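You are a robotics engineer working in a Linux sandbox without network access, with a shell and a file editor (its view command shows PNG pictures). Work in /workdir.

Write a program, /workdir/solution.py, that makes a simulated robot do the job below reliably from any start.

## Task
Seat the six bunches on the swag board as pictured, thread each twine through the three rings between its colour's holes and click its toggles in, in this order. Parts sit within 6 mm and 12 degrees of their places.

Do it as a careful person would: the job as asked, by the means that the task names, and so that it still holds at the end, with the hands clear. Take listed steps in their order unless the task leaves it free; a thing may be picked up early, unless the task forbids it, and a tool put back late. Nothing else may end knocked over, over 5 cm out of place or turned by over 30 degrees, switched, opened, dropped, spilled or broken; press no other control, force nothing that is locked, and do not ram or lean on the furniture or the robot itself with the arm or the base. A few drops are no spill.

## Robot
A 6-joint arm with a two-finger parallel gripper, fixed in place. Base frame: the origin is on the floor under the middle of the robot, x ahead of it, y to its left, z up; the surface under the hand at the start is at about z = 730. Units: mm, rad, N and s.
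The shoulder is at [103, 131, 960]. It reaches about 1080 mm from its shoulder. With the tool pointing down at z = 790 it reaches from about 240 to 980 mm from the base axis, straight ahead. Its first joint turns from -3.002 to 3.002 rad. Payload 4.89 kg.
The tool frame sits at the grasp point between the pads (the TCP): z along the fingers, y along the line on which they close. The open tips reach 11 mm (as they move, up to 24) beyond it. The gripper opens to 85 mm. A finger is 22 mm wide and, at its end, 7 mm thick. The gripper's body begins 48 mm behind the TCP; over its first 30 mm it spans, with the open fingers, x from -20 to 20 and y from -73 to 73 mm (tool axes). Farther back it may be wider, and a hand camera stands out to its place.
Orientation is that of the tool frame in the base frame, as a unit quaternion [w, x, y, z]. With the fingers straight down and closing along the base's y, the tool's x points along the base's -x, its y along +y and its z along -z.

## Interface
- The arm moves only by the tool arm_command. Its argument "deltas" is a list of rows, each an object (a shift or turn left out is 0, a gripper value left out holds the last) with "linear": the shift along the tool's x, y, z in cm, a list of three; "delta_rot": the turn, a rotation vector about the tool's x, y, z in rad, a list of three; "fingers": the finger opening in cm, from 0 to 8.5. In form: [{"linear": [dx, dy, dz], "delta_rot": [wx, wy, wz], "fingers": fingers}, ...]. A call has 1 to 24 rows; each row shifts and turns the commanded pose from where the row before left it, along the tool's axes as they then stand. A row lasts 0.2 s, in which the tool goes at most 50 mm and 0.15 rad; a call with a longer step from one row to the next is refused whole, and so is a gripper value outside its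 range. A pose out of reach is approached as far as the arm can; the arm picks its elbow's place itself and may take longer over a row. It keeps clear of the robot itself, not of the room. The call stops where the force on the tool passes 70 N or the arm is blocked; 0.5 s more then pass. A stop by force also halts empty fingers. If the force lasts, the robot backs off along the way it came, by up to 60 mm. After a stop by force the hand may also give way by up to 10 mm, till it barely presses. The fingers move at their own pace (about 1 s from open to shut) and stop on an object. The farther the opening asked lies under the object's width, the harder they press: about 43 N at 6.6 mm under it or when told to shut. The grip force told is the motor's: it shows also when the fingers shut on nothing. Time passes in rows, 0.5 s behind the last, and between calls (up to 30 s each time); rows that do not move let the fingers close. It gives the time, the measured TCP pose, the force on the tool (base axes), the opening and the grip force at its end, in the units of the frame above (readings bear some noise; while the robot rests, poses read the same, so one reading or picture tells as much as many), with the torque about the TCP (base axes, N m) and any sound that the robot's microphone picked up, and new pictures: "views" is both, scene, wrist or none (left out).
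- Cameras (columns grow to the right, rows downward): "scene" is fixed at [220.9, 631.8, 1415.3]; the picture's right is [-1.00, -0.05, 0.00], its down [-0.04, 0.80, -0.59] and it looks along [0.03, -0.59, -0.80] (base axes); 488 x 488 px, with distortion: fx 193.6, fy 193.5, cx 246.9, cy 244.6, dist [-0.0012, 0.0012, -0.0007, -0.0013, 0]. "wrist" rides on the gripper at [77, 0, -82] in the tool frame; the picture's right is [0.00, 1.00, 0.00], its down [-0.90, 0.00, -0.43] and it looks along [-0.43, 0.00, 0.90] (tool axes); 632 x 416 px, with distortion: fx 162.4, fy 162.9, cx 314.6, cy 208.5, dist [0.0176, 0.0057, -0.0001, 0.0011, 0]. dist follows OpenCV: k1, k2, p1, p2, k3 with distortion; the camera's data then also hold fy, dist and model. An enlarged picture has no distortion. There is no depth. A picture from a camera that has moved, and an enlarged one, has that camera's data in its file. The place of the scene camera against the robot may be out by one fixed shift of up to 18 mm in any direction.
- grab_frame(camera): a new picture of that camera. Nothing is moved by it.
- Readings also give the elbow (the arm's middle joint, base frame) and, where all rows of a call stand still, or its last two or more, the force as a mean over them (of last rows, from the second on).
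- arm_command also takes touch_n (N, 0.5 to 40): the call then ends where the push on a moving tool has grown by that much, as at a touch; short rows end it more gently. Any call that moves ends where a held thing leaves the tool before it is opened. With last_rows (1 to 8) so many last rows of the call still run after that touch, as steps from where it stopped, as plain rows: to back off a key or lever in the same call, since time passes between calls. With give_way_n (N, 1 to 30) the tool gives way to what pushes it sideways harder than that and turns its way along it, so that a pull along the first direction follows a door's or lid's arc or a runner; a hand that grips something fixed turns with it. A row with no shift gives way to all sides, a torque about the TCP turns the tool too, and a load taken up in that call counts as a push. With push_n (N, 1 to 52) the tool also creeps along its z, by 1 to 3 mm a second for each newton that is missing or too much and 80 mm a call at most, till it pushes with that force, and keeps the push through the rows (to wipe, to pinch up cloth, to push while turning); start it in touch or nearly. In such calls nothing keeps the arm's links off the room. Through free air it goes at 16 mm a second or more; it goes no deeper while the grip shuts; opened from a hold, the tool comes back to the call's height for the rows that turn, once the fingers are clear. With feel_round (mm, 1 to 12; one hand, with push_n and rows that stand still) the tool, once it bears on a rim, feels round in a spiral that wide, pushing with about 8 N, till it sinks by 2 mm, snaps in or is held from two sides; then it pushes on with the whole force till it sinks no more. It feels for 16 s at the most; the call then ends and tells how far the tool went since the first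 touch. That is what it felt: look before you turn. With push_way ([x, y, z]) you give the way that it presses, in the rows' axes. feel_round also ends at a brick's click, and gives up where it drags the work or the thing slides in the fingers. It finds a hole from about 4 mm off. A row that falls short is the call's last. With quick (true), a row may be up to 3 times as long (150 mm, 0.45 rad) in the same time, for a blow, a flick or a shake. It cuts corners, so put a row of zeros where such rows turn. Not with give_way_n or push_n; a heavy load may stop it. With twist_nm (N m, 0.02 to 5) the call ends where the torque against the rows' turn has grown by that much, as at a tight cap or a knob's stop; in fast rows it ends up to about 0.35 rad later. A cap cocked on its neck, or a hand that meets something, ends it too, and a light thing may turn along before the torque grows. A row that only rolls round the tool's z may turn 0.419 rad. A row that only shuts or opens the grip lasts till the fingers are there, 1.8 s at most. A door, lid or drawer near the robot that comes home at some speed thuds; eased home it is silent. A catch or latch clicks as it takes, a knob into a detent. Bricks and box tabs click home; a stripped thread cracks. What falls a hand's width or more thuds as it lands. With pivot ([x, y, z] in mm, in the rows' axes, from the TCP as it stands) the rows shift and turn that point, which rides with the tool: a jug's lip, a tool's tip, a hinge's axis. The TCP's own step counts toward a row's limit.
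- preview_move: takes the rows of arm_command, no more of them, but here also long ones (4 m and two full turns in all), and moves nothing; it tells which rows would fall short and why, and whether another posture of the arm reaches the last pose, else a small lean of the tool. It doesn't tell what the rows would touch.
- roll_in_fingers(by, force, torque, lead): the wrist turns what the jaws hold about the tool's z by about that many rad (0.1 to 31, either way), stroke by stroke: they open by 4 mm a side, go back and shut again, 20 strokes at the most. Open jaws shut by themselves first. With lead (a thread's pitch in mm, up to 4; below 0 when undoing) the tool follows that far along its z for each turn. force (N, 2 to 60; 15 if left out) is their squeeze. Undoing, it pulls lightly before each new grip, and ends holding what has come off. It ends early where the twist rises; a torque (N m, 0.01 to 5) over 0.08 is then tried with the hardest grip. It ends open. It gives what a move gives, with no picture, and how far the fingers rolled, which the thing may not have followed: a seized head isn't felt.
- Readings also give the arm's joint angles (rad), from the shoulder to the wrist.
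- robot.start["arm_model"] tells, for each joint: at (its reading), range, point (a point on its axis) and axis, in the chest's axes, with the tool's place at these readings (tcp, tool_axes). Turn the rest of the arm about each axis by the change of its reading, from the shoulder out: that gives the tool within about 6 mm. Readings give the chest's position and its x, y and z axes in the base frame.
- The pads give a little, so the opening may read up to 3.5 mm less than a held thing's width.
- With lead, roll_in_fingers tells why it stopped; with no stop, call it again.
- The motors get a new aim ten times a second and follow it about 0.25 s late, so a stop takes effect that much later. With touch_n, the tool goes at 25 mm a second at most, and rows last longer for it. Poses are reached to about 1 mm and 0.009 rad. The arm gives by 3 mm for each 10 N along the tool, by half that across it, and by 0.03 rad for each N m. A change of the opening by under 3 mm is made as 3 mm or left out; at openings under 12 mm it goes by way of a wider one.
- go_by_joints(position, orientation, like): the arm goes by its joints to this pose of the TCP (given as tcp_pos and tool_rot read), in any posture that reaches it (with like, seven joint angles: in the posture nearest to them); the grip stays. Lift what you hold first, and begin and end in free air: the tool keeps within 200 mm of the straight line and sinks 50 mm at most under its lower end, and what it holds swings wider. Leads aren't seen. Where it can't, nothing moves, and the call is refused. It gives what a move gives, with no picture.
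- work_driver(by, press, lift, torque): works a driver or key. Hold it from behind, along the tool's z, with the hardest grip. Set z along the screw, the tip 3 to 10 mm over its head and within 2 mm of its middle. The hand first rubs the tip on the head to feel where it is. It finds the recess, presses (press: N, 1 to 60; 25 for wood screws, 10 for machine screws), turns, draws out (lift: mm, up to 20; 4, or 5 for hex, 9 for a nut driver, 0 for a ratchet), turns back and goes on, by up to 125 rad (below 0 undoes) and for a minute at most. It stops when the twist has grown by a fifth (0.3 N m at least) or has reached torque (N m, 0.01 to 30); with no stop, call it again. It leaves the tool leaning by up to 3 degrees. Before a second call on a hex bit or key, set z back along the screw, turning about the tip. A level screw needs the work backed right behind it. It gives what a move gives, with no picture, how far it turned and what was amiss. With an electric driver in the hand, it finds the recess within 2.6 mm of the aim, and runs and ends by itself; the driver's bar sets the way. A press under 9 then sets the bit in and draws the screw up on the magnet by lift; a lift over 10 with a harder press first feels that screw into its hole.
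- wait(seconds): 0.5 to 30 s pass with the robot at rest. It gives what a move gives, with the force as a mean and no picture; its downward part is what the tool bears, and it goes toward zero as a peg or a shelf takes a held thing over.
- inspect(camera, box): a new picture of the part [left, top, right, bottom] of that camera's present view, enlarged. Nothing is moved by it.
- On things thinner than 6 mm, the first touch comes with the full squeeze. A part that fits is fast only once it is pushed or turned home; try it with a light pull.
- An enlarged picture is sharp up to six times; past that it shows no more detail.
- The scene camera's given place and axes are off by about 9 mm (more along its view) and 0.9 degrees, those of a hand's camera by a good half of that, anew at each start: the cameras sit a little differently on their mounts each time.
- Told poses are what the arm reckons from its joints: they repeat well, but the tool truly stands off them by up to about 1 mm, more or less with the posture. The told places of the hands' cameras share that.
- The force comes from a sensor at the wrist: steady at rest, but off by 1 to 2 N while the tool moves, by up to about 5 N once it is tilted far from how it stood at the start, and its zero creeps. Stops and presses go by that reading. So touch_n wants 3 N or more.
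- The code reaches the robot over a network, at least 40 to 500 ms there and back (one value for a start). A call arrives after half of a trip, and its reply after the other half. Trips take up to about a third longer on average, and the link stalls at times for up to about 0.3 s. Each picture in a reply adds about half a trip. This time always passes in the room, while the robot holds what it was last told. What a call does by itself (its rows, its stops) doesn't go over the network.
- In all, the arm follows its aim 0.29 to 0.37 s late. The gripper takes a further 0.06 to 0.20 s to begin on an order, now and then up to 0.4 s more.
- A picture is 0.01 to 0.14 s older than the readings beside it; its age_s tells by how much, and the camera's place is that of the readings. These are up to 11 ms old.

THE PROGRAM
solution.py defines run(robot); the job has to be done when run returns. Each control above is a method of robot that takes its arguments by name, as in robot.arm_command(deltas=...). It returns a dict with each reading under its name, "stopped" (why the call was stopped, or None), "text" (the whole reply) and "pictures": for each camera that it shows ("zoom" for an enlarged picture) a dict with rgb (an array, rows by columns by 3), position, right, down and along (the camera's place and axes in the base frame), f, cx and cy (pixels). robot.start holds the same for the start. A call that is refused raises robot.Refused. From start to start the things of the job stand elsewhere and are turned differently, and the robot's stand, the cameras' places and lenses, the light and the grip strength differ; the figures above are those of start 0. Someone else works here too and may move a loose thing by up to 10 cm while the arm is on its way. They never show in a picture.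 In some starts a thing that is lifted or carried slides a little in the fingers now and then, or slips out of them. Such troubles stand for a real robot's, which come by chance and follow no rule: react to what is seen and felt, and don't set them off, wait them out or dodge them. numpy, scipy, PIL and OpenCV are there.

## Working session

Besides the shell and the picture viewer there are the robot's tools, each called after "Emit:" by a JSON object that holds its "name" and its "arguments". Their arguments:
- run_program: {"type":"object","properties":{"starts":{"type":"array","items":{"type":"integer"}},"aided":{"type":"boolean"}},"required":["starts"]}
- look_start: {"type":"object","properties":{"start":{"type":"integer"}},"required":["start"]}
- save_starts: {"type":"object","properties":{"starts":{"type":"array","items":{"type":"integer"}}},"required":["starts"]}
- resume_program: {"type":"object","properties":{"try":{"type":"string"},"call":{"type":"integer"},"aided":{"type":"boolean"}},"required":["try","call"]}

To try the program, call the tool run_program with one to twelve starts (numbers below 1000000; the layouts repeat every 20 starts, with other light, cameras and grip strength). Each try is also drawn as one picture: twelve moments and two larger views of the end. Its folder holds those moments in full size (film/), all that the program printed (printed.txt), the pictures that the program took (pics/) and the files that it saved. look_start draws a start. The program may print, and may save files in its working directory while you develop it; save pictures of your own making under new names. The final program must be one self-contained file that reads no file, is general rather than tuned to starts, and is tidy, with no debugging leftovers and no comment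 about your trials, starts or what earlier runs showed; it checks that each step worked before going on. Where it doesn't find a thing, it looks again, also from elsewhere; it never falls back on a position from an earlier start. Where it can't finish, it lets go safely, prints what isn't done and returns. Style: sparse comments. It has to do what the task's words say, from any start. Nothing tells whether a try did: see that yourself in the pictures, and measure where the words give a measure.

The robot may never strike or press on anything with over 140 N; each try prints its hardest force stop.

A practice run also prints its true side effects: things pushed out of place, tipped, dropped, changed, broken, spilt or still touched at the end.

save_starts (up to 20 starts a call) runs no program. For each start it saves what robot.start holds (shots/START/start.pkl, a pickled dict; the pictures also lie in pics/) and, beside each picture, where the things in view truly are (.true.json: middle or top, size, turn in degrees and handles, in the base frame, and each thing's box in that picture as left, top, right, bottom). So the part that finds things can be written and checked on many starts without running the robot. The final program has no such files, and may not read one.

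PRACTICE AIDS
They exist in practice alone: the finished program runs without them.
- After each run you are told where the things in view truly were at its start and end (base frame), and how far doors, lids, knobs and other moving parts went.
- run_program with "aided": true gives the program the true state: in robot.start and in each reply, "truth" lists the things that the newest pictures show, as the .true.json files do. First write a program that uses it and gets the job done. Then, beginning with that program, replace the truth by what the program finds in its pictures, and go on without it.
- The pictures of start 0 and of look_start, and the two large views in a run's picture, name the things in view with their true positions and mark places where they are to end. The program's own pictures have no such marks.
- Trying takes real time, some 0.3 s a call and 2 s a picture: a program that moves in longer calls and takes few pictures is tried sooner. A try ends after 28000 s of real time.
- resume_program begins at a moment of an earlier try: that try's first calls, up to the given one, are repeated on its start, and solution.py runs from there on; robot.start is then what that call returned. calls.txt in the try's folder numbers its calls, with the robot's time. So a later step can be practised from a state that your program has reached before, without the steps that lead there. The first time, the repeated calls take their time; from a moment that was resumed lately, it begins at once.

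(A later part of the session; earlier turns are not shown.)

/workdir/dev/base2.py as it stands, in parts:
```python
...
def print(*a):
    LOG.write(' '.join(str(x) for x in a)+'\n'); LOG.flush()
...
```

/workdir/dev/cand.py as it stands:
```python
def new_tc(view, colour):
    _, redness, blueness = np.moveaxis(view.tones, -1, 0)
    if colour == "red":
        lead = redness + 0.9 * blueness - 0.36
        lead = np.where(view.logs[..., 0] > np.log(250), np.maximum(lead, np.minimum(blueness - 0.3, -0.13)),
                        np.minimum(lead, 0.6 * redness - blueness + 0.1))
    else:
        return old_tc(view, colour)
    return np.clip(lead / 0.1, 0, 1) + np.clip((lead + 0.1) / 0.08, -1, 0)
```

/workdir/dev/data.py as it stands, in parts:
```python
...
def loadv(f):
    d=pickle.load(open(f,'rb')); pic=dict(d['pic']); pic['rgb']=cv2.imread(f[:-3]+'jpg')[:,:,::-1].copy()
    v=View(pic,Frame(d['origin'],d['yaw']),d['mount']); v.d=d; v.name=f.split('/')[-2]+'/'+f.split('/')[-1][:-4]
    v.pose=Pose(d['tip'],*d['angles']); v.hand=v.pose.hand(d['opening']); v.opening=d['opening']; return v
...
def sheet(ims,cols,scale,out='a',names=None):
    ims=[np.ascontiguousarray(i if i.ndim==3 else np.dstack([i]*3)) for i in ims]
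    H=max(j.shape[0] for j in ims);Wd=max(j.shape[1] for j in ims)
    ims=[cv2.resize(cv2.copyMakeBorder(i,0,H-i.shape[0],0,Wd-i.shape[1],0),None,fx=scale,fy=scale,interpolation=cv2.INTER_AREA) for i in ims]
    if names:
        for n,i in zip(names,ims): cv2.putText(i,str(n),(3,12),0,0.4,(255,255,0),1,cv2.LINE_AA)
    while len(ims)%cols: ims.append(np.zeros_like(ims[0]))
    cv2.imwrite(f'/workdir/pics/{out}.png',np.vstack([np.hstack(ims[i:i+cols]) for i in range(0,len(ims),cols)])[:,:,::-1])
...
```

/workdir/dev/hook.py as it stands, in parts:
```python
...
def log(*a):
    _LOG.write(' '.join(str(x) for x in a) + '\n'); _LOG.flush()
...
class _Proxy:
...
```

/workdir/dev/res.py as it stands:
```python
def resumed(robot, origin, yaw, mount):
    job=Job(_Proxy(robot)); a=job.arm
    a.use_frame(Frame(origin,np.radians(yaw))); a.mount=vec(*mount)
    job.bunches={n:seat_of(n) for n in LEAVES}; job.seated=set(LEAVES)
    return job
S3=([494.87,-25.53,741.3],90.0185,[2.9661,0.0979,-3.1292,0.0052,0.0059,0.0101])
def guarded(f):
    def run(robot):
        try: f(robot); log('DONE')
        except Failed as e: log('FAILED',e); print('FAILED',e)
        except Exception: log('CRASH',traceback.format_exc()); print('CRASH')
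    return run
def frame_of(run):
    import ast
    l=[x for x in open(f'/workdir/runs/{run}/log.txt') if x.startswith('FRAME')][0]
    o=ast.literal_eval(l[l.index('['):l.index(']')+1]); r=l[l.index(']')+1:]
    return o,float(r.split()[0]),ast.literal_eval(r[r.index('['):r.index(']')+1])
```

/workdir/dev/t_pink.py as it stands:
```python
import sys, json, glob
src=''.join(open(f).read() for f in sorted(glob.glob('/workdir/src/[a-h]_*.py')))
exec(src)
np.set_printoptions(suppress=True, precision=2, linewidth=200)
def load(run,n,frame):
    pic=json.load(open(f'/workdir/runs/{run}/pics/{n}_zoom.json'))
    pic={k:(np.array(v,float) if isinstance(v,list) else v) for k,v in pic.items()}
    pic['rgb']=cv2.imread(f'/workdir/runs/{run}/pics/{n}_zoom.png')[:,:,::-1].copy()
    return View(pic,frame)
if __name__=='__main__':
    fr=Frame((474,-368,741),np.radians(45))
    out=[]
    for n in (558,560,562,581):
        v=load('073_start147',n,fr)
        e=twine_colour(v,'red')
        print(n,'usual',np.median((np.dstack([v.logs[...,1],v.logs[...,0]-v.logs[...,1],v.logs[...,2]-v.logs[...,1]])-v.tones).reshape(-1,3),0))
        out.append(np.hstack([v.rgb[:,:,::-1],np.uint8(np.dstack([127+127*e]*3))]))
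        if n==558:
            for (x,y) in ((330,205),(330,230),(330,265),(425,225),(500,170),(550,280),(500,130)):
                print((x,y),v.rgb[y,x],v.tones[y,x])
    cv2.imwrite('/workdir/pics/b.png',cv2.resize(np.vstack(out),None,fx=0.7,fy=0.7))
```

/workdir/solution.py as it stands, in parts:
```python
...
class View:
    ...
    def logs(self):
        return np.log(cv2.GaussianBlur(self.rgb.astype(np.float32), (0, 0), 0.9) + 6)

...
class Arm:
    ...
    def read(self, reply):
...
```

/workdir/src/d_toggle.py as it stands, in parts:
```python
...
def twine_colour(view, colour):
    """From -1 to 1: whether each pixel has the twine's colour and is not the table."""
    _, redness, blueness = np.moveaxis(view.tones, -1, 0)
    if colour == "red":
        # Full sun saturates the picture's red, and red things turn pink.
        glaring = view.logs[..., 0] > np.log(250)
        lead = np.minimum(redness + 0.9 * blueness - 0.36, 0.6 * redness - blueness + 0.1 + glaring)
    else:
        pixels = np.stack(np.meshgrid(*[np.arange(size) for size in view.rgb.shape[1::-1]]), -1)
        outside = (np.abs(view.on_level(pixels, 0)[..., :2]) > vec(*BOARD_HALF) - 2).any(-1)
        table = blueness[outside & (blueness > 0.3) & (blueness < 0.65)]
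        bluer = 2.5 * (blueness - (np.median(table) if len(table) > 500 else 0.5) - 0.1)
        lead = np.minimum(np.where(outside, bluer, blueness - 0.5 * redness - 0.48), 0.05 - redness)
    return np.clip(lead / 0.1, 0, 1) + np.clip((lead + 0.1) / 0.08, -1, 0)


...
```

```bash
cd /workdir && python3 - <<'EOF'
p='src/d_toggle.py'; s=open(p).read()
old=s[s.index("        # Full sun saturates"):s.index("    else:\n        pixels = np.stack(np.meshgrid(*[np.arange(size)")]
new='''        lead = redness + 0.9 * blueness - 0.36
        # Full sun saturates the picture's red: red things turn pink, and white tells little.
        lead = np.where(view.logs[..., 0] > np.log(250), np.maximum(lead, np.minimum(blueness - 0.3, -0.13)),
                        np.minimum(lead, 0.6 * redness - blueness + 0.1))
'''
open(p,'w').write(s.replace(old,new))
EOF
sed -n '/^def twine_colour/,/^def toggle_evidence/p' src/d_toggle.py; python3 dev/t_pink.py >/dev/null; cat dev/inj3.py | tail -30; cat dev/sm
cat > dev/light.py <<'EOF'

_PICK={}
_ga=_Proxy.__getattr__
def _light(pics):
    for p in (pics or {}).values():
        p['rgb']=np.uint8(np.clip(p['rgb']*_PICK['g'],0,255))
def _ga2(s,k):
    f=_ga(s,k)
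    def g(**kw):
        r=f(**kw); _light(r.get('pictures')); return r
    return g
_Proxy.__getattr__=_ga2
_pi=_Proxy.__init__
def _pi2(s,r):
    _pi(s,r)
    rng=np.random.default_rng(int(s.start['pictures']['wrist']['rgb'].sum()))
    _PICK['g']=(1.4 if rng.random()<0.7 else 0.6)*np.exp(rng.uniform(-0.05,0.05,3))
    log('GAIN',_PICK['g'].round(2).tolist()); _light(s.start['pictures'])
_Proxy.__init__=_pi2
EOF
cat src/[a-h]_*.py dev/hook.py dev/hook2.py dev/res.py dev/full.py dev/light.py > solution.py; python3 -c "import ast;ast.parse(open('solution.py').read())"
```

```text
def twine_colour(view, colour):
    """From -1 to 1: whether each pixel has the twine's colour and is not the table."""
    _, redness, blueness = np.moveaxis(view.tones, -1, 0)
    if colour == "red":
        lead = redness + 0.9 * blueness - 0.36
        # Full sun saturates the picture's red: red things turn pink, and white tells little.
        lead = np.where(view.logs[..., 0] > np.log(250), np.maximum(lead, np.minimum(blueness - 0.3, -0.13)),
                        np.minimum(lead, 0.6 * redness - blueness + 0.1))
    else:
        pixels = np.stack(np.meshgrid(*[np.arange(size) for size in view.rgb.shape[1::-1]]), -1)
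        outside = (np.abs(view.on_level(pixels, 0)[..., :2]) > vec(*BOARD_HALF) - 2).any(-1)
        table = blueness[outside & (blueness > 0.3) & (blueness < 0.65)]
        bluer = 2.5 * (blueness - (np.median(table) if len(table) > 500 else 0.5) - 0.1)
        lead = np.minimum(np.where(outside, bluer, blueness - 0.5 * redness - 0.48), 0.05 - redness)
    return np.clip(lead / 0.1, 0, 1) + np.clip((lead + 0.1) / 0.08, -1, 0)


def toggle_evidence(view, colour, rings=(), twin=None):
        _Inj.left[hole]=None
        yaw=heading((-side,0))+r.choice([-1,1])*r.uniform(0.5,0.85)
        p=hold.pose(vec(u+side*r.uniform(14,20),120.7,19),yaw)
        s.carry(a.aim.at_height(40),p.at_height(40),p.at_least(19),step=8)
        log('DROP at',a.pose.tip,np.degrees(yaw)); s.let_toggle_go(hole,hold); _Inj.park=True
        return
    return _lay(s,hole,hold,u)
Job.lay=_lay2
_ts=Job.take_somehow
def _ts2(s,hole,toggle,choices):
    if _Inj.park:
        _Inj.park=False; log('FORCED park')
        if s.lift_bunch_aside(toggle): return None
    return _ts(s,hole,toggle,choices)
Job.take_somehow=_ts2
_run=run
def run(robot):
    t0=time.process_time(); jobs=[]
    init=Job.__init__
    def i2(s,r): jobs.append(s); init(s,r)
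    Job.__init__=i2
    try:
        _run(_Proxy(robot)); log('DONE' if not jobs[0].left_to_do() else 'FAILED '+str(jobs[0].left_to_do()))
    except Exception:
        log('CRASH',traceback.format_exc()); print('CRASH')
    job=jobs[0]; a=job.arm
    log('FRAME',a.frame.origin.round(2).tolist(),np.degrees(a.frame.yaw),a.mount.round(4).tolist(),'cpu',time.process_time()-t0)
    for s in (-1,1):
        job.go(Pose((200*s,20,150),TO_RAIL)); a.look(vec((410*s,-100,0),(0,170,0)),20)
    log('END',things())
#!/bin/bash
# sm RUNNO : one-line summary per start
for d in /workdir/runs/$1_start*; do f=$d/log.txt
echo "$(basename $d): $(grep -E '^(DONE|FAILED|CRASH)' $f) | seats $(grep -c '>> .* place_bunch' $f) feed $(grep -c '>> .* feed' $f) draw $(grep -c '>> .* draw' $f) fetch $(grep -c '>> .* fetch' $f) tow $(grep -c '>> .* tow' $f) roll $(grep -c '>> .* roll_over' $f) line $(grep -c '>> .* line_up' $f) ins $(grep -c '>> .* insert' $f) press $(grep -c '>> .* press_home' $f) snap $(grep -c 'snap' $f) miss $(grep -c 'take = None' $f) drop $(grep -c ^DROP $f) lost $(grep -c -E 'STOP.*(left|slip|lost)' $f) short $(grep -c 'STOP None' $f) cannot $(grep -c CANNOT $f) $(grep -o 'cpu [0-9]*' $f)"
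done
```

Emit:
{"name": "run_program", "arguments": {"starts": [147,100,300,301,302,303,304,305,306,307], "aided": true}}

```text
start 147: the program ran to its end; ended at 938 s after 663 calls; force stops 0; side effects: none; picture: runs/074_start147/film.png
truly, at the start (base frame, mm): ringed willow bunch middle [504.0, -472.0, 759.0], turned 45.0 degrees; ringed bud bunch middle [653.0, -323.0, 759.0], turned 45.0 degrees; ringed berry bunch middle [356.0, -620.0, 759.0], turned 45.0 degrees; ringed fern bunch middle [727.0, -249.0, 759.0], turned 45.0 degrees; ringed heather bunch middle [430.0, -546.0, 759.0], turned 45.0 degrees; ringed eucalyptus bunch middle [578.0, -398.0, 759.0], turned 45.0 degrees; red twine middle [216.0, -626.0, 743.0]; red toggle middle [298.0, -739.0, 747.0], turned 45.0 degrees; red toggle middle [329.0, -708.0, 747.0], turned 45.0 degrees; blue twine middle [732.0, -109.0, 743.0]; blue toggle middle [845.0, -192.0, 747.0], turned 45.0 degrees; blue toggle middle [814.0, -223.0, 747.0], turned 45.0 degrees; swag board middle [474.0, -368.0, 743.0], turned 45.0 degrees
truly, at the end (base frame, mm): ringed willow bunch middle [227.0, -509.0, 759.0], turned 45.0 degrees; ringed bud bunch middle [290.0, -445.0, 759.0], turned 45.0 degrees; ringed berry bunch middle [354.0, -382.0, 759.0], turned 45.0 degrees; ringed fern bunch middle [488.0, -247.0, 759.0], turned 45.0 degrees; ringed heather bunch middle [551.0, -183.0, 759.0], turned 45.0 degrees; ringed eucalyptus bunch middle [615.0, -119.0, 759.0], turned 46.0 degrees; red twine middle [227.0, -433.0, 756.0]; red toggle middle [117.0, -499.0, 767.0], turned 146.0 degrees; red toggle middle [341.0, -275.0, 767.0], turned 169.0 degrees; blue twine middle [541.0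, -120.0, 756.0]; blue toggle middle [605.0, -11.0, 767.0], turned -106.0 degrees; blue toggle middle [381.0, -235.0, 767.0], turned -105.0 degrees; swag board middle [474.0, -367.0, 743.0], turned 45.0 degrees
Done: six bunches seated, two twines threaded, four toggles in.

start 100: the program ran to its end; ended at 518 s after 309 calls; force stops 0; side effects: none; picture: runs/074_start100/film.png
truly, at the start (base frame, mm): ringed willow bunch middle [539.0, -366.0, 759.0], turned 45.0 degrees; ringed bud bunch middle [688.0, -217.0, 759.0], turned 45.0 degrees; ringed berry bunch middle [391.0, -514.0, 759.0], turned 45.0 degrees; ringed fern bunch middle [762.0, -143.0, 759.0], turned 45.0 degrees; ringed heather bunch middle [465.0, -440.0, 759.0], turned 45.0 degrees; ringed eucalyptus bunch middle [614.0, -292.0, 759.0], turned 45.0 degrees; red twine middle [251.0, -520.0, 743.0]; red toggle middle [334.0, -633.0, 747.0], turned 45.0 degrees; red toggle middle [365.0, -602.0, 747.0], turned 45.0 degrees; blue twine middle [767.0, -3.0, 743.0]; swag board middle [509.0, -261.0, 743.0], turned 45.0 degrees
truly, at the end (base frame, mm): ringed willow bunch middle [261.0, -402.0, 759.0], turned 45.0 degrees; ringed bud bunch middle [326.0, -339.0, 759.0], turned 45.0 degrees; ringed berry bunch middle [388.0, -275.0, 759.0], turned 45.0 degrees; ringed fern bunch middle [523.0, -140.0, 759.0], turned 45.0 degrees; ringed heather bunch middle [587.0, -77.0, 759.0], turned 45.0 degrees; ringed eucalyptus bunch middle [651.0, -13.0, 759.0], turned 45.0 degrees; red twine middle [251.0, -520.0, 743.0]; red toggle middle [334.0, -633.0, 747.0], turned 45.0 degrees; red toggle middle [365.0, -602.0, 747.0], turned 45.0 degrees; blue twine middle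 [767.0, -3.0, 743.0]; blue toggle middle [881.0, -86.0, 747.0], turned 45.0 degrees; blue toggle middle [850.0, -117.0, 747.0], turned 45.0 degrees; swag board middle [509.0, -261.0, 743.0], turned 45.0 degrees; swag leaflet middle [809.0, -484.0, 863.0], turned -146.0 degrees
Stopped: a red toggle was not found
Not done: thread the red twine; thread the blue twine; click in the outer red toggle; click in the inner red toggle; click in the inner blue toggle; click in the outer blue toggle

start 300: the program ran to its end; ended at 922 s after 676 calls; force stops 0; side effects: none; picture: runs/074_start300/film.png
truly, at the start (base frame, mm): ringed willow bunch middle [539.0, -366.0, 759.0], turned 45.0 degrees; ringed bud bunch middle [688.0, -217.0, 759.0], turned 45.0 degrees; ringed berry bunch middle [391.0, -514.0, 759.0], turned 45.0 degrees; ringed fern bunch middle [762.0, -143.0, 759.0], turned 45.0 degrees; ringed heather bunch middle [465.0, -440.0, 759.0], turned 45.0 degrees; ringed eucalyptus bunch middle [614.0, -292.0, 759.0], turned 45.0 degrees; red twine middle [251.0, -520.0, 743.0]; red toggle middle [334.0, -633.0, 747.0], turned 45.0 degrees; red toggle middle [365.0, -602.0, 747.0], turned 45.0 degrees; blue twine middle [767.0, -3.0, 743.0]; blue toggle middle [881.0, -85.0, 747.0], turned 45.0 degrees; blue toggle middle [850.0, -117.0, 747.0], turned 45.0 degrees; swag board middle [509.0, -261.0, 743.0], turned 45.0 degrees
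truly, at the end (base frame, mm): ringed willow bunch middle [262.0, -403.0, 759.0], turned 44.0 degrees; ringed bud bunch middle [326.0, -340.0, 759.0], turned 44.0 degrees; ringed berry bunch middle [389.0, -275.0, 759.0], turned 45.0 degrees; ringed fern bunch middle [524.0, -141.0, 759.0], turned 46.0 degrees; ringed heather bunch middle [587.0, -77.0, 759.0], turned 46.0 degrees; ringed eucalyptus bunch middle [650.0, -13.0, 759.0], turned 45.0 degrees; red twine middle [257.0, -328.0, 754.0]; red toggle middle [153.0, -393.0, 767.0], turned 151.0 degrees; red toggle middle [377.0, -169.0, 767.0], turned -130.0 degrees; blue twine middle [577.0, -15.0, 756.0]; blue toggle middle [641.0, 95.0, 767.0], turned -131.0 degrees; blue toggle middle [417.0, -129.0, 767.0], turned -105.0 degrees; swag board middle [509.0, -261.0, 743.0], turned 45.0 degrees; swag leaflet middle [809.0, -484.0, 863.0], turned -146.0 degrees
Done: six bunches seated, two twines threaded, four toggles in.

start 301: the program ran to its end; ended at 1065 s after 634 calls; force stops 0; side effects: none; picture: runs/074_start301/film.png
truly, at the start (base frame, mm): ringed willow bunch middle [610.0, -508.0, 759.0], turned 45.0 degrees; ringed bud bunch middle [759.0, -359.0, 759.0], turned 45.0 degrees; ringed berry bunch middle [462.0, -656.0, 759.0], turned 45.0 degrees; ringed fern bunch middle [833.0, -285.0, 759.0], turned 45.0 degrees; ringed heather bunch middle [536.0, -582.0, 759.0], turned 45.0 degrees; ringed eucalyptus bunch middle [684.0, -433.0, 759.0], turned 45.0 degrees; red twine middle [322.0, -661.0, 743.0]; red toggle middle [404.0, -775.0, 747.0], turned 45.0 degrees; red toggle middle [435.0, -744.0, 747.0], turned 45.0 degrees; blue twine middle [838.0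, -145.0, 743.0]; blue toggle middle [951.0, -227.0, 747.0], turned 45.0 degrees; blue toggle middle [920.0, -258.0, 747.0], turned 45.0 degrees; swag board middle [580.0, -403.0, 743.0], turned 45.0 degrees
truly, at the end (base frame, mm): ringed willow bunch middle [330.0, -541.0, 759.0], turned 45.0 degrees; ringed bud bunch middle [396.0, -479.0, 759.0], turned 45.0 degrees; ringed berry bunch middle [458.0, -414.0, 759.0], turned 45.0 degrees; ringed fern bunch middle [594.0, -282.0, 759.0], turned 45.0 degrees; ringed heather bunch middle [658.0, -219.0, 759.0], turned 46.0 degrees; ringed eucalyptus bunch middle [721.0, -155.0, 759.0], turned 46.0 degrees; red twine middle [326.0, -469.0, 756.0]; red toggle middle [224.0, -535.0, 767.0], turned -136.0 degrees; red toggle middle [448.0, -310.0, 767.0], turned 170.0 degrees; blue twine middle [648.0, -156.0, 756.0]; blue toggle middle [712.0, -47.0, 767.0], turned -135.0 degrees; blue toggle middle [487.0, -271.0, 767.0], turned -20.0 degrees; swag board middle [580.0, -403.0, 743.0], turned 45.0 degrees; swag leaflet middle [948.0, -596.0, 863.0], turned -129.0 degrees
Done: six bunches seated, two twines threaded, four toggles in.

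start 302: the program ran to its end; ended at 565 s after 331 calls; force stops 0; side effects: none; picture: runs/074_start302/film.png
truly, at the start (base frame, mm): ringed willow bunch middle [433.0, -472.0, 759.0], turned 45.0 degrees; ringed bud bunch middle [582.0, -323.0, 759.0], turned 45.0 degrees; ringed berry bunch middle [285.0, -621.0, 759.0], turned 45.0 degrees; ringed fern bunch middle [656.0, -249.0, 759.0], turned 45.0 degrees; ringed heather bunch middle [359.0, -546.0, 759.0], turned 45.0 degrees; ringed eucalyptus bunch middle [508.0, -398.0, 759.0], turned 45.0 degrees; red twine middle [145.0, -626.0, 743.0]; red toggle middle [228.0, -739.0, 747.0], turned 45.0 degrees; red toggle middle [259.0, -708.0, 747.0], turned 45.0 degrees; blue twine middle [661.0, -109.0, 743.0]; blue toggle middle [775.0, -192.0, 747.0], turned 45.0 degrees; blue toggle middle [744.0, -223.0, 747.0], turned 45.0 degrees; swag board middle [403.0, -368.0, 743.0], turned 45.0 degrees
truly, at the end (base frame, mm): ringed willow bunch middle [155.0, -508.0, 759.0], turned 45.0 degrees; ringed bud bunch middle [218.0, -444.0, 759.0], turned 45.0 degrees; ringed berry bunch middle [282.0, -380.0, 759.0], turned 44.0 degrees; ringed fern bunch middle [417.0, -248.0, 759.0], turned 45.0 degrees; ringed heather bunch middle [480.0, -183.0, 759.0], turned 45.0 degrees; ringed eucalyptus bunch middle [544.0, -119.0, 759.0], turned 45.0 degrees; red twine middle [167.0, -504.0, 748.0]; red toggle middle [219.0, -727.0, 747.0], turned 32.0 degrees; red toggle middle [260.0, -289.0, 763.0], turned 138.0 degrees; blue twine middle [661.0, -109.0, 743.0]; blue toggle middle [775.0, -192.0, 747.0], turned 45.0 degrees; blue toggle middle [744.0, -223.0, 747.0], turned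 45.0 degrees; swag board middle [403.0, -368.0, 743.0], turned 45.0 degrees; swag leaflet middle [736.0, -586.0, 863.0], turned -144.0 degrees
Stopped: a blue toggle was not found
Not done: thread the blue twine; click in the outer red toggle; click in the inner red toggle; click in the inner blue toggle; click in the outer blue toggle

start 303: the program ran to its end; ended at 1136 s after 689 calls; force stops 0; side effects: none; picture: runs/074_start303/film.png
truly, at the start (base frame, mm): ringed willow bunch middle [590.0, -78.0, 759.0], turned 90.0 degrees; ringed bud bunch middle [590.0, 132.0, 759.0], turned 90.0 degrees; ringed berry bunch middle [590.0, -288.0, 759.0], turned 90.0 degrees; ringed fern bunch middle [590.0, 238.0, 759.0], turned 90.0 degrees; ringed heather bunch middle [590.0, -182.0, 759.0], turned 90.0 degrees; ringed eucalyptus bunch middle [590.0, 28.0, 759.0], turned 90.0 degrees; red twine middle [495.0, -390.0, 743.0]; red toggle middle [633.0, -412.0, 747.0], turned 90.0 degrees; red toggle middle [633.0, -368.0, 747.0], turned 90.0 degrees; blue twine middle [495.0, 340.0, 743.0]; blue toggle middle [633.0, 362.0, 747.0], turned 90.0 degrees; blue toggle middle [633.0, 318.0, 747.0], turned 90.0 degrees; swag board middle [495.0, -25.0, 743.0], turned 90.0 degrees; swag leaflet middle [903.0, 13.0, 863.0], turned -79.0 degrees
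truly, at the end (base frame, mm): ringed willow bunch middle [420.0, -300.0, 759.0], turned 90.0 degrees; ringed bud bunch middle [420.0, -210.0, 759.0], turned 90.0 degrees; ringed berry bunch middle [419.0, -119.0, 759.0], turned 90.0 degrees; ringed fern bunch middle [419.0, 71.0, 759.0], turned 90.0 degrees; ringed heather bunch middle [420.0, 160.0, 759.0], turned 90.0 degrees; ringed eucalyptus bunch middle [420.0, 251.0, 759.0], turned 90.0 degrees; red twine middle [369.0, -242.0, 755.0]; red toggle middle [336.0, -370.0, 767.0], turned -90.0 degrees; red toggle middle [336.0, -53.0, 767.0], turned -144.0 degrees; blue twine middle [368.0, 198.0, 756.0]; blue toggle middle [336.0, 320.0, 767.0], turned -90.0 degrees; blue toggle middle [336.0, 3.0, 767.0], turned 24.0 degrees; swag board middle [495.0, -25.0, 743.0], turned 90.0 degrees
Done: six bunches seated, two twines threaded, four toggles in.

start 304: the program ran to its end; ended at 893 s after 619 calls; force stops 0; side effects: none; picture: runs/074_start304/film.png
truly, at the start (base frame, mm): ringed willow bunch middle [610.0, -437.0, 759.0], turned 45.0 degrees; ringed bud bunch middle [759.0, -288.0, 759.0], turned 45.0 degrees; ringed berry bunch middle [462.0, -585.0, 759.0], turned 45.0 degrees; ringed fern bunch middle [833.0, -214.0, 759.0], turned 45.0 degrees; ringed heather bunch middle [536.0, -511.0, 759.0], turned 45.0 degrees; ringed eucalyptus bunch middle [684.0, -363.0, 759.0], turned 45.0 degrees; red twine middle [322.0, -590.0, 743.0]; red toggle middle [404.0, -704.0, 747.0], turned 45.0 degrees; red toggle middle [435.0, -673.0, 747.0], turned 45.0 degrees; blue twine middle [838.0, -74.0, 743.0]; blue toggle middle [951.0, -157.0, 747.0], turned 45.0 degrees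; blue toggle middle [920.0, -188.0, 747.0], turned 45.0 degrees; swag board middle [580.0, -332.0, 743.0], turned 45.0 degrees
truly, at the end (base frame, mm): ringed willow bunch middle [332.0, -474.0, 759.0], turned 45.0 degrees; ringed bud bunch middle [396.0, -410.0, 759.0], turned 45.0 degrees; ringed berry bunch middle [459.0, -347.0, 759.0], turned 45.0 degrees; ringed fern bunch middle [593.0, -212.0, 759.0], turned 45.0 degrees; ringed heather bunch middle [657.0, -149.0, 759.0], turned 45.0 degrees; ringed eucalyptus bunch middle [720.0, -85.0, 759.0], turned 45.0 degrees; red twine middle [333.0, -399.0, 756.0]; red toggle middle [224.0, -464.0, 767.0], turned -159.0 degrees; red toggle middle [448.0, -240.0, 767.0], turned 110.0 degrees; blue twine middle [645.0, -88.0, 756.0]; blue toggle middle [712.0, 24.0, 767.0], turned -134.0 degrees; blue toggle middle [487.0, -200.0, 767.0], turned -165.0 degrees; swag board middle [580.0, -332.0, 743.0], turned 45.0 degrees
Done: six bunches seated, two twines threaded, four toggles in.

start 305: the program ran to its end; ended at 911 s after 644 calls; force stops 0; side effects: none; picture: runs/074_start305/film.png
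truly, at the start (base frame, mm): ringed willow bunch middle [504.0, -472.0, 759.0], turned 45.0 degrees; ringed bud bunch middle [652.0, -324.0, 759.0], turned 45.0 degrees; ringed berry bunch middle [355.0, -621.0, 759.0], turned 45.0 degrees; ringed fern bunch middle [727.0, -249.0, 759.0], turned 45.0 degrees; ringed heather bunch middle [430.0, -546.0, 759.0], turned 45.0 degrees; ringed eucalyptus bunch middle [578.0, -398.0, 759.0], turned 45.0 degrees; red twine middle [216.0, -626.0, 743.0]; red toggle middle [298.0, -739.0, 747.0], turned 45.0 degrees; red toggle middle [329.0, -708.0, 747.0], turned 45.0 degrees; blue twine middle [732.0, -110.0, 743.0]; blue toggle middle [845.0, -192.0, 747.0], turned 45.0 degrees; blue toggle middle [814.0, -223.0, 747.0], turned 45.0 degrees; swag board middle [474.0, -368.0, 743.0], turned 45.0 degrees
truly, at the end (base frame, mm): ringed willow bunch middle [226.0, -509.0, 759.0], turned 44.0 degrees; ringed bud bunch middle [289.0, -445.0, 759.0], turned 45.0 degrees; ringed berry bunch middle [354.0, -382.0, 759.0], turned 45.0 degrees; ringed fern bunch middle [488.0, -247.0, 759.0], turned 45.0 degrees; ringed heather bunch middle [551.0, -184.0, 759.0], turned 45.0 degrees; ringed eucalyptus bunch middle [615.0, -120.0, 759.0], turned 45.0 degrees; red twine middle [225.0, -436.0, 756.0]; red toggle middle [342.0, -275.0, 767.0], turned -131.0 degrees; blue twine middle [541.0, -121.0, 756.0]; blue toggle middle [606.0, -11.0, 767.0], turned -134.0 degrees; blue toggle middle [382.0, -236.0, 767.0], turned -44.0 degrees; swag board middle [474.0, -368.0, 743.0], turned 45.0 degrees
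Done: six bunches seated, two twines threaded, four toggles in.

start 306: the program ran to its end; ended at 1089 s after 639 calls; force stops 0; side effects: none; picture: runs/074_start306/film.png
truly, at the start (base frame, mm): ringed willow bunch middle [539.0, -437.0, 759.0], turned 45.0 degrees; ringed bud bunch middle [688.0, -288.0, 759.0], turned 45.0 degrees; ringed berry bunch middle [391.0, -585.0, 759.0], turned 45.0 degrees; ringed fern bunch middle [762.0, -214.0, 759.0], turned 45.0 degrees; ringed heather bunch middle [465.0, -511.0, 759.0], turned 45.0 degrees; ringed eucalyptus bunch middle [614.0, -362.0, 759.0], turned 45.0 degrees; red twine middle [251.0, -590.0, 743.0]; red toggle middle [334.0, -704.0, 747.0], turned 45.0 degrees; red toggle middle [365.0, -673.0, 747.0], turned 45.0 degrees; blue twine middle [767.0, -74.0, 743.0]; blue toggle middle [881.0, -156.0, 747.0], turned 45.0 degrees; blue toggle middle [850.0, -187.0, 747.0], turned 45.0 degrees
truly, at the end (base frame, mm): ringed willow bunch middle [261.0, -473.0, 759.0], turned 45.0 degrees; ringed bud bunch middle [326.0, -409.0, 759.0], turned 45.0 degrees; ringed berry bunch middle [389.0, -345.0, 759.0], turned 45.0 degrees; ringed fern bunch middle [524.0, -211.0, 759.0], turned 45.0 degrees; ringed heather bunch middle [587.0, -147.0, 759.0], turned 45.0 degrees; ringed eucalyptus bunch middle [650.0, -84.0, 759.0], turned 45.0 degrees; red twine middle [263.0, -399.0, 756.0]; red toggle middle [377.0, -240.0, 767.0], turned 171.0 degrees; blue twine middle [578.0, -81.0, 755.0]; blue toggle middle [641.0, 24.0, 767.0], turned -136.0 degrees; blue toggle middle [417.0, -200.0, 767.0], turned -104.0 degrees; swag board middle [509.0, -332.0, 743.0], turned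 45.0 degrees
Done: six bunches seated, two twines threaded, four toggles in.

start 307: the program ran to its end; ended at 1126 s after 635 calls; force stops 0; side effects: none; picture: runs/074_start307/film.png
truly, at the start (base frame, mm): ringed willow bunch middle [504.0, -472.0, 759.0], turned 45.0 degrees; ringed bud bunch middle [652.0, -324.0, 759.0], turned 45.0 degrees; ringed berry bunch middle [355.0, -621.0, 759.0], turned 45.0 degrees; ringed fern bunch middle [727.0, -249.0, 759.0], turned 45.0 degrees; ringed heather bunch middle [430.0, -546.0, 759.0], turned 45.0 degrees; ringed eucalyptus bunch middle [578.0, -398.0, 759.0], turned 45.0 degrees; red twine middle [216.0, -626.0, 743.0]; red toggle middle [298.0, -739.0, 747.0], turned 45.0 degrees; red toggle middle [329.0, -708.0, 747.0], turned 45.0 degrees; blue twine middle [732.0, -110.0, 743.0]; blue toggle middle [845.0, -192.0, 747.0], turned 45.0 degrees; blue toggle middle [814.0, -223.0, 747.0], turned 45.0 degrees; swag board middle [474.0, -368.0, 743.0], turned 45.0 degrees
truly, at the end (base frame, mm): ringed willow bunch middle [226.0, -509.0, 759.0], turned 45.0 degrees; ringed bud bunch middle [289.0, -445.0, 759.0], turned 44.0 degrees; ringed berry bunch middle [353.0, -382.0, 759.0], turned 45.0 degrees; ringed fern bunch middle [487.0, -247.0, 759.0], turned 45.0 degrees; ringed heather bunch middle [551.0, -184.0, 759.0], turned 45.0 degrees; ringed eucalyptus bunch middle [614.0, -120.0, 759.0], turned 45.0 degrees; red twine middle [226.0, -435.0, 756.0]; red toggle middle [117.0, -499.0, 766.0], turned 151.0 degrees; red toggle middle [341.0, -275.0, 767.0], turned 170.0 degrees; blue twine middle [542.0, -117.0, 755.0]; blue toggle middle [605.0, -12.0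, 767.0], turned -134.0 degrees; blue toggle middle [381.0, -235.0, 767.0], turned -105.0 degrees; swag board middle [474.0, -368.0, 743.0], turned 45.0 degrees
Done: six bunches seated, two twines threaded, four toggles in.
```

```bash
cd /workdir && grep -H GAIN runs/074_*/log.txt; dev/sm 074; for s in 100 302; do echo == $s; grep -E "look v|<<|>>" runs/074_start$s/log.txt | tail -52 | cut -c1-170; done
```

```text
runs/074_start100/log.txt:GAIN [1.39, 1.46, 1.38]
runs/074_start147/log.txt:GAIN [1.35, 1.42, 1.35]
runs/074_start300/log.txt:GAIN [1.4, 1.34, 1.43]
runs/074_start301/log.txt:GAIN [1.4, 1.43, 1.37]
runs/074_start302/log.txt:GAIN [1.43, 1.47, 1.36]
runs/074_start303/log.txt:GAIN [0.59, 0.61, 0.62]
runs/074_start304/log.txt:GAIN [1.4, 1.47, 1.44]
runs/074_start305/log.txt:GAIN [0.58, 0.59, 0.6]
runs/074_start306/log.txt:GAIN [1.44, 1.47, 1.45]
runs/074_start307/log.txt:GAIN [1.33, 1.46, 1.37]
074_start100: FAILED ['thread the red twine', 'thread the blue twine', 'click in the outer red toggle', 'click in the inner red toggle', 'click in the inner blue toggle', 'click in the outer blue toggle'] | seats 7 feed 0 draw 0 fetch 0 tow 0 roll 0 line 0 ins 0 press 0 snap 0 miss 0 drop 0 lost 1 short 0 cannot 0 cpu 49
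074_start147: DONE | seats 7 feed 6 draw 6 fetch 0 tow 0 roll 0 line 0 ins 4 press 0 snap 4 miss 0 drop 0 lost 1 short 0 cannot 4 cpu 59
074_start300: DONE | seats 6 feed 6 draw 7 fetch 1 tow 1 roll 0 line 0 ins 4 press 0 snap 4 miss 0 drop 0 lost 0 short 0 cannot 7 cpu 70
074_start301: DONE | seats 6 feed 6 draw 6 fetch 1 tow 0 roll 0 line 0 ins 4 press 0 snap 4 miss 0 drop 0 lost 0 short 0 cannot 0 cpu 63
074_start302: FAILED ['thread the blue twine', 'click in the outer red toggle', 'click in the inner red toggle', 'click in the inner blue toggle', 'click in the outer blue toggle'] | seats 6 feed 3 draw 3 fetch 0 tow 0 roll 0 line 0 ins 0 press 0 snap 0 miss 0 drop 0 lost 0 short 0 cannot 1 cpu 29
074_start303: DONE | seats 6 feed 6 draw 12 fetch 0 tow 2 roll 1 line 1 ins 4 press 0 snap 4 miss 1 drop 0 lost 1 short 1 cannot 3 cpu 89
074_start304: DONE | seats 6 feed 6 draw 6 fetch 0 tow 0 roll 0 line 0 ins 4 press 0 snap 4 miss 0 drop 0 lost 0 short 0 cannot 2 cpu 59
074_start305: DONE | seats 7 feed 6 draw 7 fetch 0 tow 3 roll 2 line 1 ins 4 press 0 snap 4 miss 0 drop 0 lost 0 short 1 cannot 4 cpu 65
074_start306: DONE | seats 7 feed 6 draw 6 fetch 0 tow 0 roll 0 line 0 ins 4 press 0 snap 4 miss 0 drop 0 lost 1 short 0 cannot 5 cpu 59
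074_start307: DONE | seats 6 feed 6 draw 6 fetch 0 tow 0 roll 0 line 0 ins 4 press 1 snap 4 miss 0 drop 0 lost 0 short 1 cannot 4 cpu 60
== 100
<< #226 place_bunch = True
#228 look v091 work/seat_all/g/seat/g/measure_bunch/look_at
#230 look v092 work/seat_all/g/seat/g/measure_bunch/look_at
<< #230 measure_bunch = [275.8 128.   17.2] r0 p-0.7 y90.0 s0.63 | eucalyptus err [ 0.1  1.9 -0. ] 0 0
>> #230 survey
#232 look v093 work/g/survey
#234 look v094 work/g/survey
>> #234 thread red
#236 look v095 ork/g/thread/find_twine/find_toggle/g/measure_toggle/look_at
#238 look v096 ork/g/thread/find_twine/find_toggle/g/measure_toggle/look_at
#240 look v097 ork/g/thread/find_twine/find_toggle/g/measure_toggle/look_at
#242 look v098 ork/g/thread/find_twine/find_toggle/g/measure_toggle/look_at
#244 look v099 ork/g/thread/find_twine/find_toggle/g/measure_toggle/look_at
#246 look v100 ork/g/thread/find_twine/find_toggle/g/measure_toggle/look_at
<< #246 measure_toggle = None
#248 look v101 rk/g/thread/find_twine/find_toggle/toggle_candidates/look_at
#250 look v102 ork/g/thread/find_twine/find_toggle/g/measure_toggle/look_at
#252 look v103 ork/g/thread/find_twine/find_toggle/g/measure_toggle/look_at
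#254 look v104 ork/g/thread/find_twine/find_toggle/g/measure_toggle/look_at
#256 look v105 ork/g/thread/find_twine/find_toggle/g/measure_toggle/look_at
#258 look v106 ork/g/thread/find_twine/find_toggle/g/measure_toggle/look_at
#260 look v107 ork/g/thread/find_twine/find_toggle/g/measure_toggle/look_at
<< #260 measure_toggle = None
>> #260 survey 0.00
#262 look v108 k/g/thread/find_twine/find_toggle/toggle_candidates/g/survey
#264 look v109 k/g/thread/find_twine/find_toggle/toggle_candidates/g/survey
#266 look v110 ork/g/thread/find_twine/find_toggle/g/measure_toggle/look_at
#268 look v111 ork/g/thread/find_twine/find_toggle/g/measure_toggle/look_at
#270 look v112 ork/g/thread/find_twine/find_toggle/g/measure_toggle/look_at
#272 look v113 ork/g/thread/find_twine/find_toggle/g/measure_toggle/look_at
#274 look v114 ork/g/thread/find_twine/find_toggle/g/measure_toggle/look_at
#276 look v115 ork/g/thread/find_twine/find_toggle/g/measure_toggle/look_at
<< #276 measure_toggle = None
#278 look v116 ork/g/thread/find_twine/find_toggle/g/measure_toggle/look_at
#280 look v117 ork/g/thread/find_twine/find_toggle/g/measure_toggle/look_at
#282 look v118 ork/g/thread/find_twine/find_toggle/g/measure_toggle/look_at
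#284 look v119 ork/g/thread/find_twine/find_toggle/g/measure_toggle/look_at
#286 look v120 ork/g/thread/find_twine/find_toggle/g/measure_toggle/look_at
#288 look v121 ork/g/thread/find_twine/find_toggle/g/measure_toggle/look_at
<< #288 measure_toggle = None
>> #288 survey 60.00
#290 look v122 k/g/thread/find_twine/find_toggle/toggle_candidates/g/survey
#292 look v123 k/g/thread/find_twine/find_toggle/toggle_candidates/g/survey
#294 look v124 ork/g/thread/find_twine/find_toggle/g/measure_toggle/look_at
#296 look v125 ork/g/thread/find_twine/find_toggle/g/measure_toggle/look_at
#298 look v126 ork/g/thread/find_twine/find_toggle/g/measure_toggle/look_at
#300 look v127 ork/g/thread/find_twine/find_toggle/g/measure_toggle/look_at
#302 look v128 ork/g/thread/find_twine/find_toggle/g/measure_toggle/look_at
#304 look v129 ork/g/thread/find_twine/find_toggle/g/measure_toggle/look_at
<< #304 measure_toggle = None
#307 look v130 
#309 look v131 
== 302
<< #247 measure_bunch = [-95.1 128.9  17.8] r0 p-1.1 y90.1 s0.78 | berry err [0.6 3.3 1.2] 0 0
>> #247 feed 1 [-140.   158.9   22.5] r0 p0.0 y0.6 s0.99 Pose([-150.5  158.8   18.8],[0.6 0.  0. ]) [-95.1 128.9  17.8] r0 p-1.1 y90.1 s0.78
#249 look v077 work/g/thread/g/feed/take_toggle/_take2/g/take
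<< #251 take = Hold([10.8 -0.  -3.5],-0)
#259 look v078 work/g/thread/find_toggle/g/measure_toggle/look_at
#261 look v079 work/g/thread/find_toggle/g/measure_toggle/look_at
<< #261 measure_toggle = [-102.8  131.1   10.2] r7 p20.1 y-11.0 s0.95 | red toggle err [0.4 2.1 0.2] 56 112
>> #261 draw 1 [-102.8  131.1   10.2] r7 p20.1 y-11.0 s0.95 [-95.1 128.9  17.8] r0 p-1.1 y90.1 s0.78
<< #262 best_grip = [Pose([-74.3 128.6  13.5],[-2.3 -2.1 22.4]), pin, 12.00]
#264 look v080 work/g/thread/g/draw/take_somehow/take_toggle/_take2/g/take
<< #266 take = Hold([-28.3   0.    4.9],-24)
>> #268 lay 1 Hold([-28.3   0.    4.9],-24) -51.06
#280 look v081 work/g/thread/find_toggle/g/measure_toggle/look_at
#282 look v082 work/g/thread/find_toggle/g/measure_toggle/look_at
<< #282 measure_toggle = [-50.4 155.2  22.5] r0 p0.0 y3.4 s0.98 | red toggle err [0.1 1.3 0.9] 93 90
#284 look v083 work/g/thread/rings_passed/g/twine_runs_through/look_at
#286 look v084 work/g/thread/rings_passed/g/twine_runs_through/look_at
#288 look v085 work/g/thread/rings_passed/g/twine_runs_through/look_at
<< #288 twine_runs_through = True
>> #288 thread blue
>> #288 survey 0.00
#290 look v086 work/g/thread/find_twine/g/survey
#292 look v087 work/g/thread/find_twine/g/survey
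>> #292 survey 30.00
#294 look v088 work/g/thread/find_twine/g/survey
#296 look v089 work/g/thread/find_twine/g/survey
>> #296 survey 60.00
#298 look v090 work/g/thread/find_twine/g/survey
#300 look v091 work/g/thread/find_twine/g/survey
#302 look v092 ork/g/thread/find_twine/find_toggle/g/measure_toggle/look_at
<< #302 measure_toggle = None
#304 look v093 rk/g/thread/find_twine/find_toggle/toggle_candidates/look_at
#306 look v094 ork/g/thread/find_twine/find_toggle/g/measure_toggle/look_at
#308 look v095 ork/g/thread/find_twine/find_toggle/g/measure_toggle/look_at
#310 look v096 ork/g/thread/find_twine/find_toggle/g/measure_toggle/look_at
<< #310 measure_toggle = None
#312 look v097 ork/g/thread/find_twine/find_toggle/g/measure_toggle/look_at
<< #312 measure_toggle = None
>> #312 survey 0.00
#314 look v098 k/g/thread/find_twine/find_toggle/toggle_candidates/g/survey
#316 look v099 k/g/thread/find_twine/find_toggle/toggle_candidates/g/survey
>> #316 survey 60.00
#318 look v100 k/g/thread/find_twine/find_toggle/toggle_candidates/g/survey
#320 look v101 k/g/thread/find_twine/find_toggle/toggle_candidates/g/survey
#322 look v102 ork/g/thread/find_twine/find_toggle/g/measure_toggle/look_at
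<< #322 measure_toggle = None
#324 look v103 ork/g/thread/find_twine/find_toggle/g/measure_toggle/look_at
<< #324 measure_toggle = None
#326 look v104 ork/g/thread/find_twine/find_toggle/g/measure_toggle/look_at
<< #326 measure_toggle = None
#329 look v105 
#331 look v106 
```

```bash
cd /workdir && cat > dev/t_ev.py <<'EOF'
exec(open('/workdir/dev/data.py').read())
if os.environ.get('CAND'): exec(open('/workdir/dev/cand.py').read()); twine_colour=new_tc
ims=[]
for a in sys.argv[1:]:
    run,col,ns=a.split(':')
    for n in ns.split(','):
        v=loadv(f'/workdir/runs/{run}/v{int(n):03d}.pkl'); e=twine_colour(v,col)
        r,g,b=np.moveaxis(v.logs,-1,0)
        print(n,'ref',(np.dstack([g,r-g,b-g])-v.tones)[0,0].round(2).tolist())
        ims+=[v.rgb,np.uint8(127+127*e)]
sheet(ims,4,0.48)
EOF
python3 dev/t_ev.py 074_start100:red:95,96,97,98,99,100 074_start302:blue:87,91,94,95
```

```text
95 ref [5.559999942779541, 0.0, -0.30000001192092896]
96 ref [5.559999942779541, 0.009999999776482582, -0.3400000035762787]
97 ref [5.559999942779541, 0.0, -0.28999999165534973]
98 ref [5.559999942779541, 0.0, -0.3199999928474426]
99 ref [5.559999942779541, 0.0, -0.3100000023841858]
100 ref [5.550000190734863, 0.009999999776482582, -0.3400000035762787]
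87 ref [5.53000020980835, 0.029999999329447746, -0.3799999952316284]
91 ref [5.519999980926514, 0.03999999910593033, -0.3700000047683716]
94 ref [5.099999904632568, 0.15000000596046448, -0.3199999928474426]
95 ref [5.099999904632568, 0.15000000596046448, -0.3199999928474426]
```

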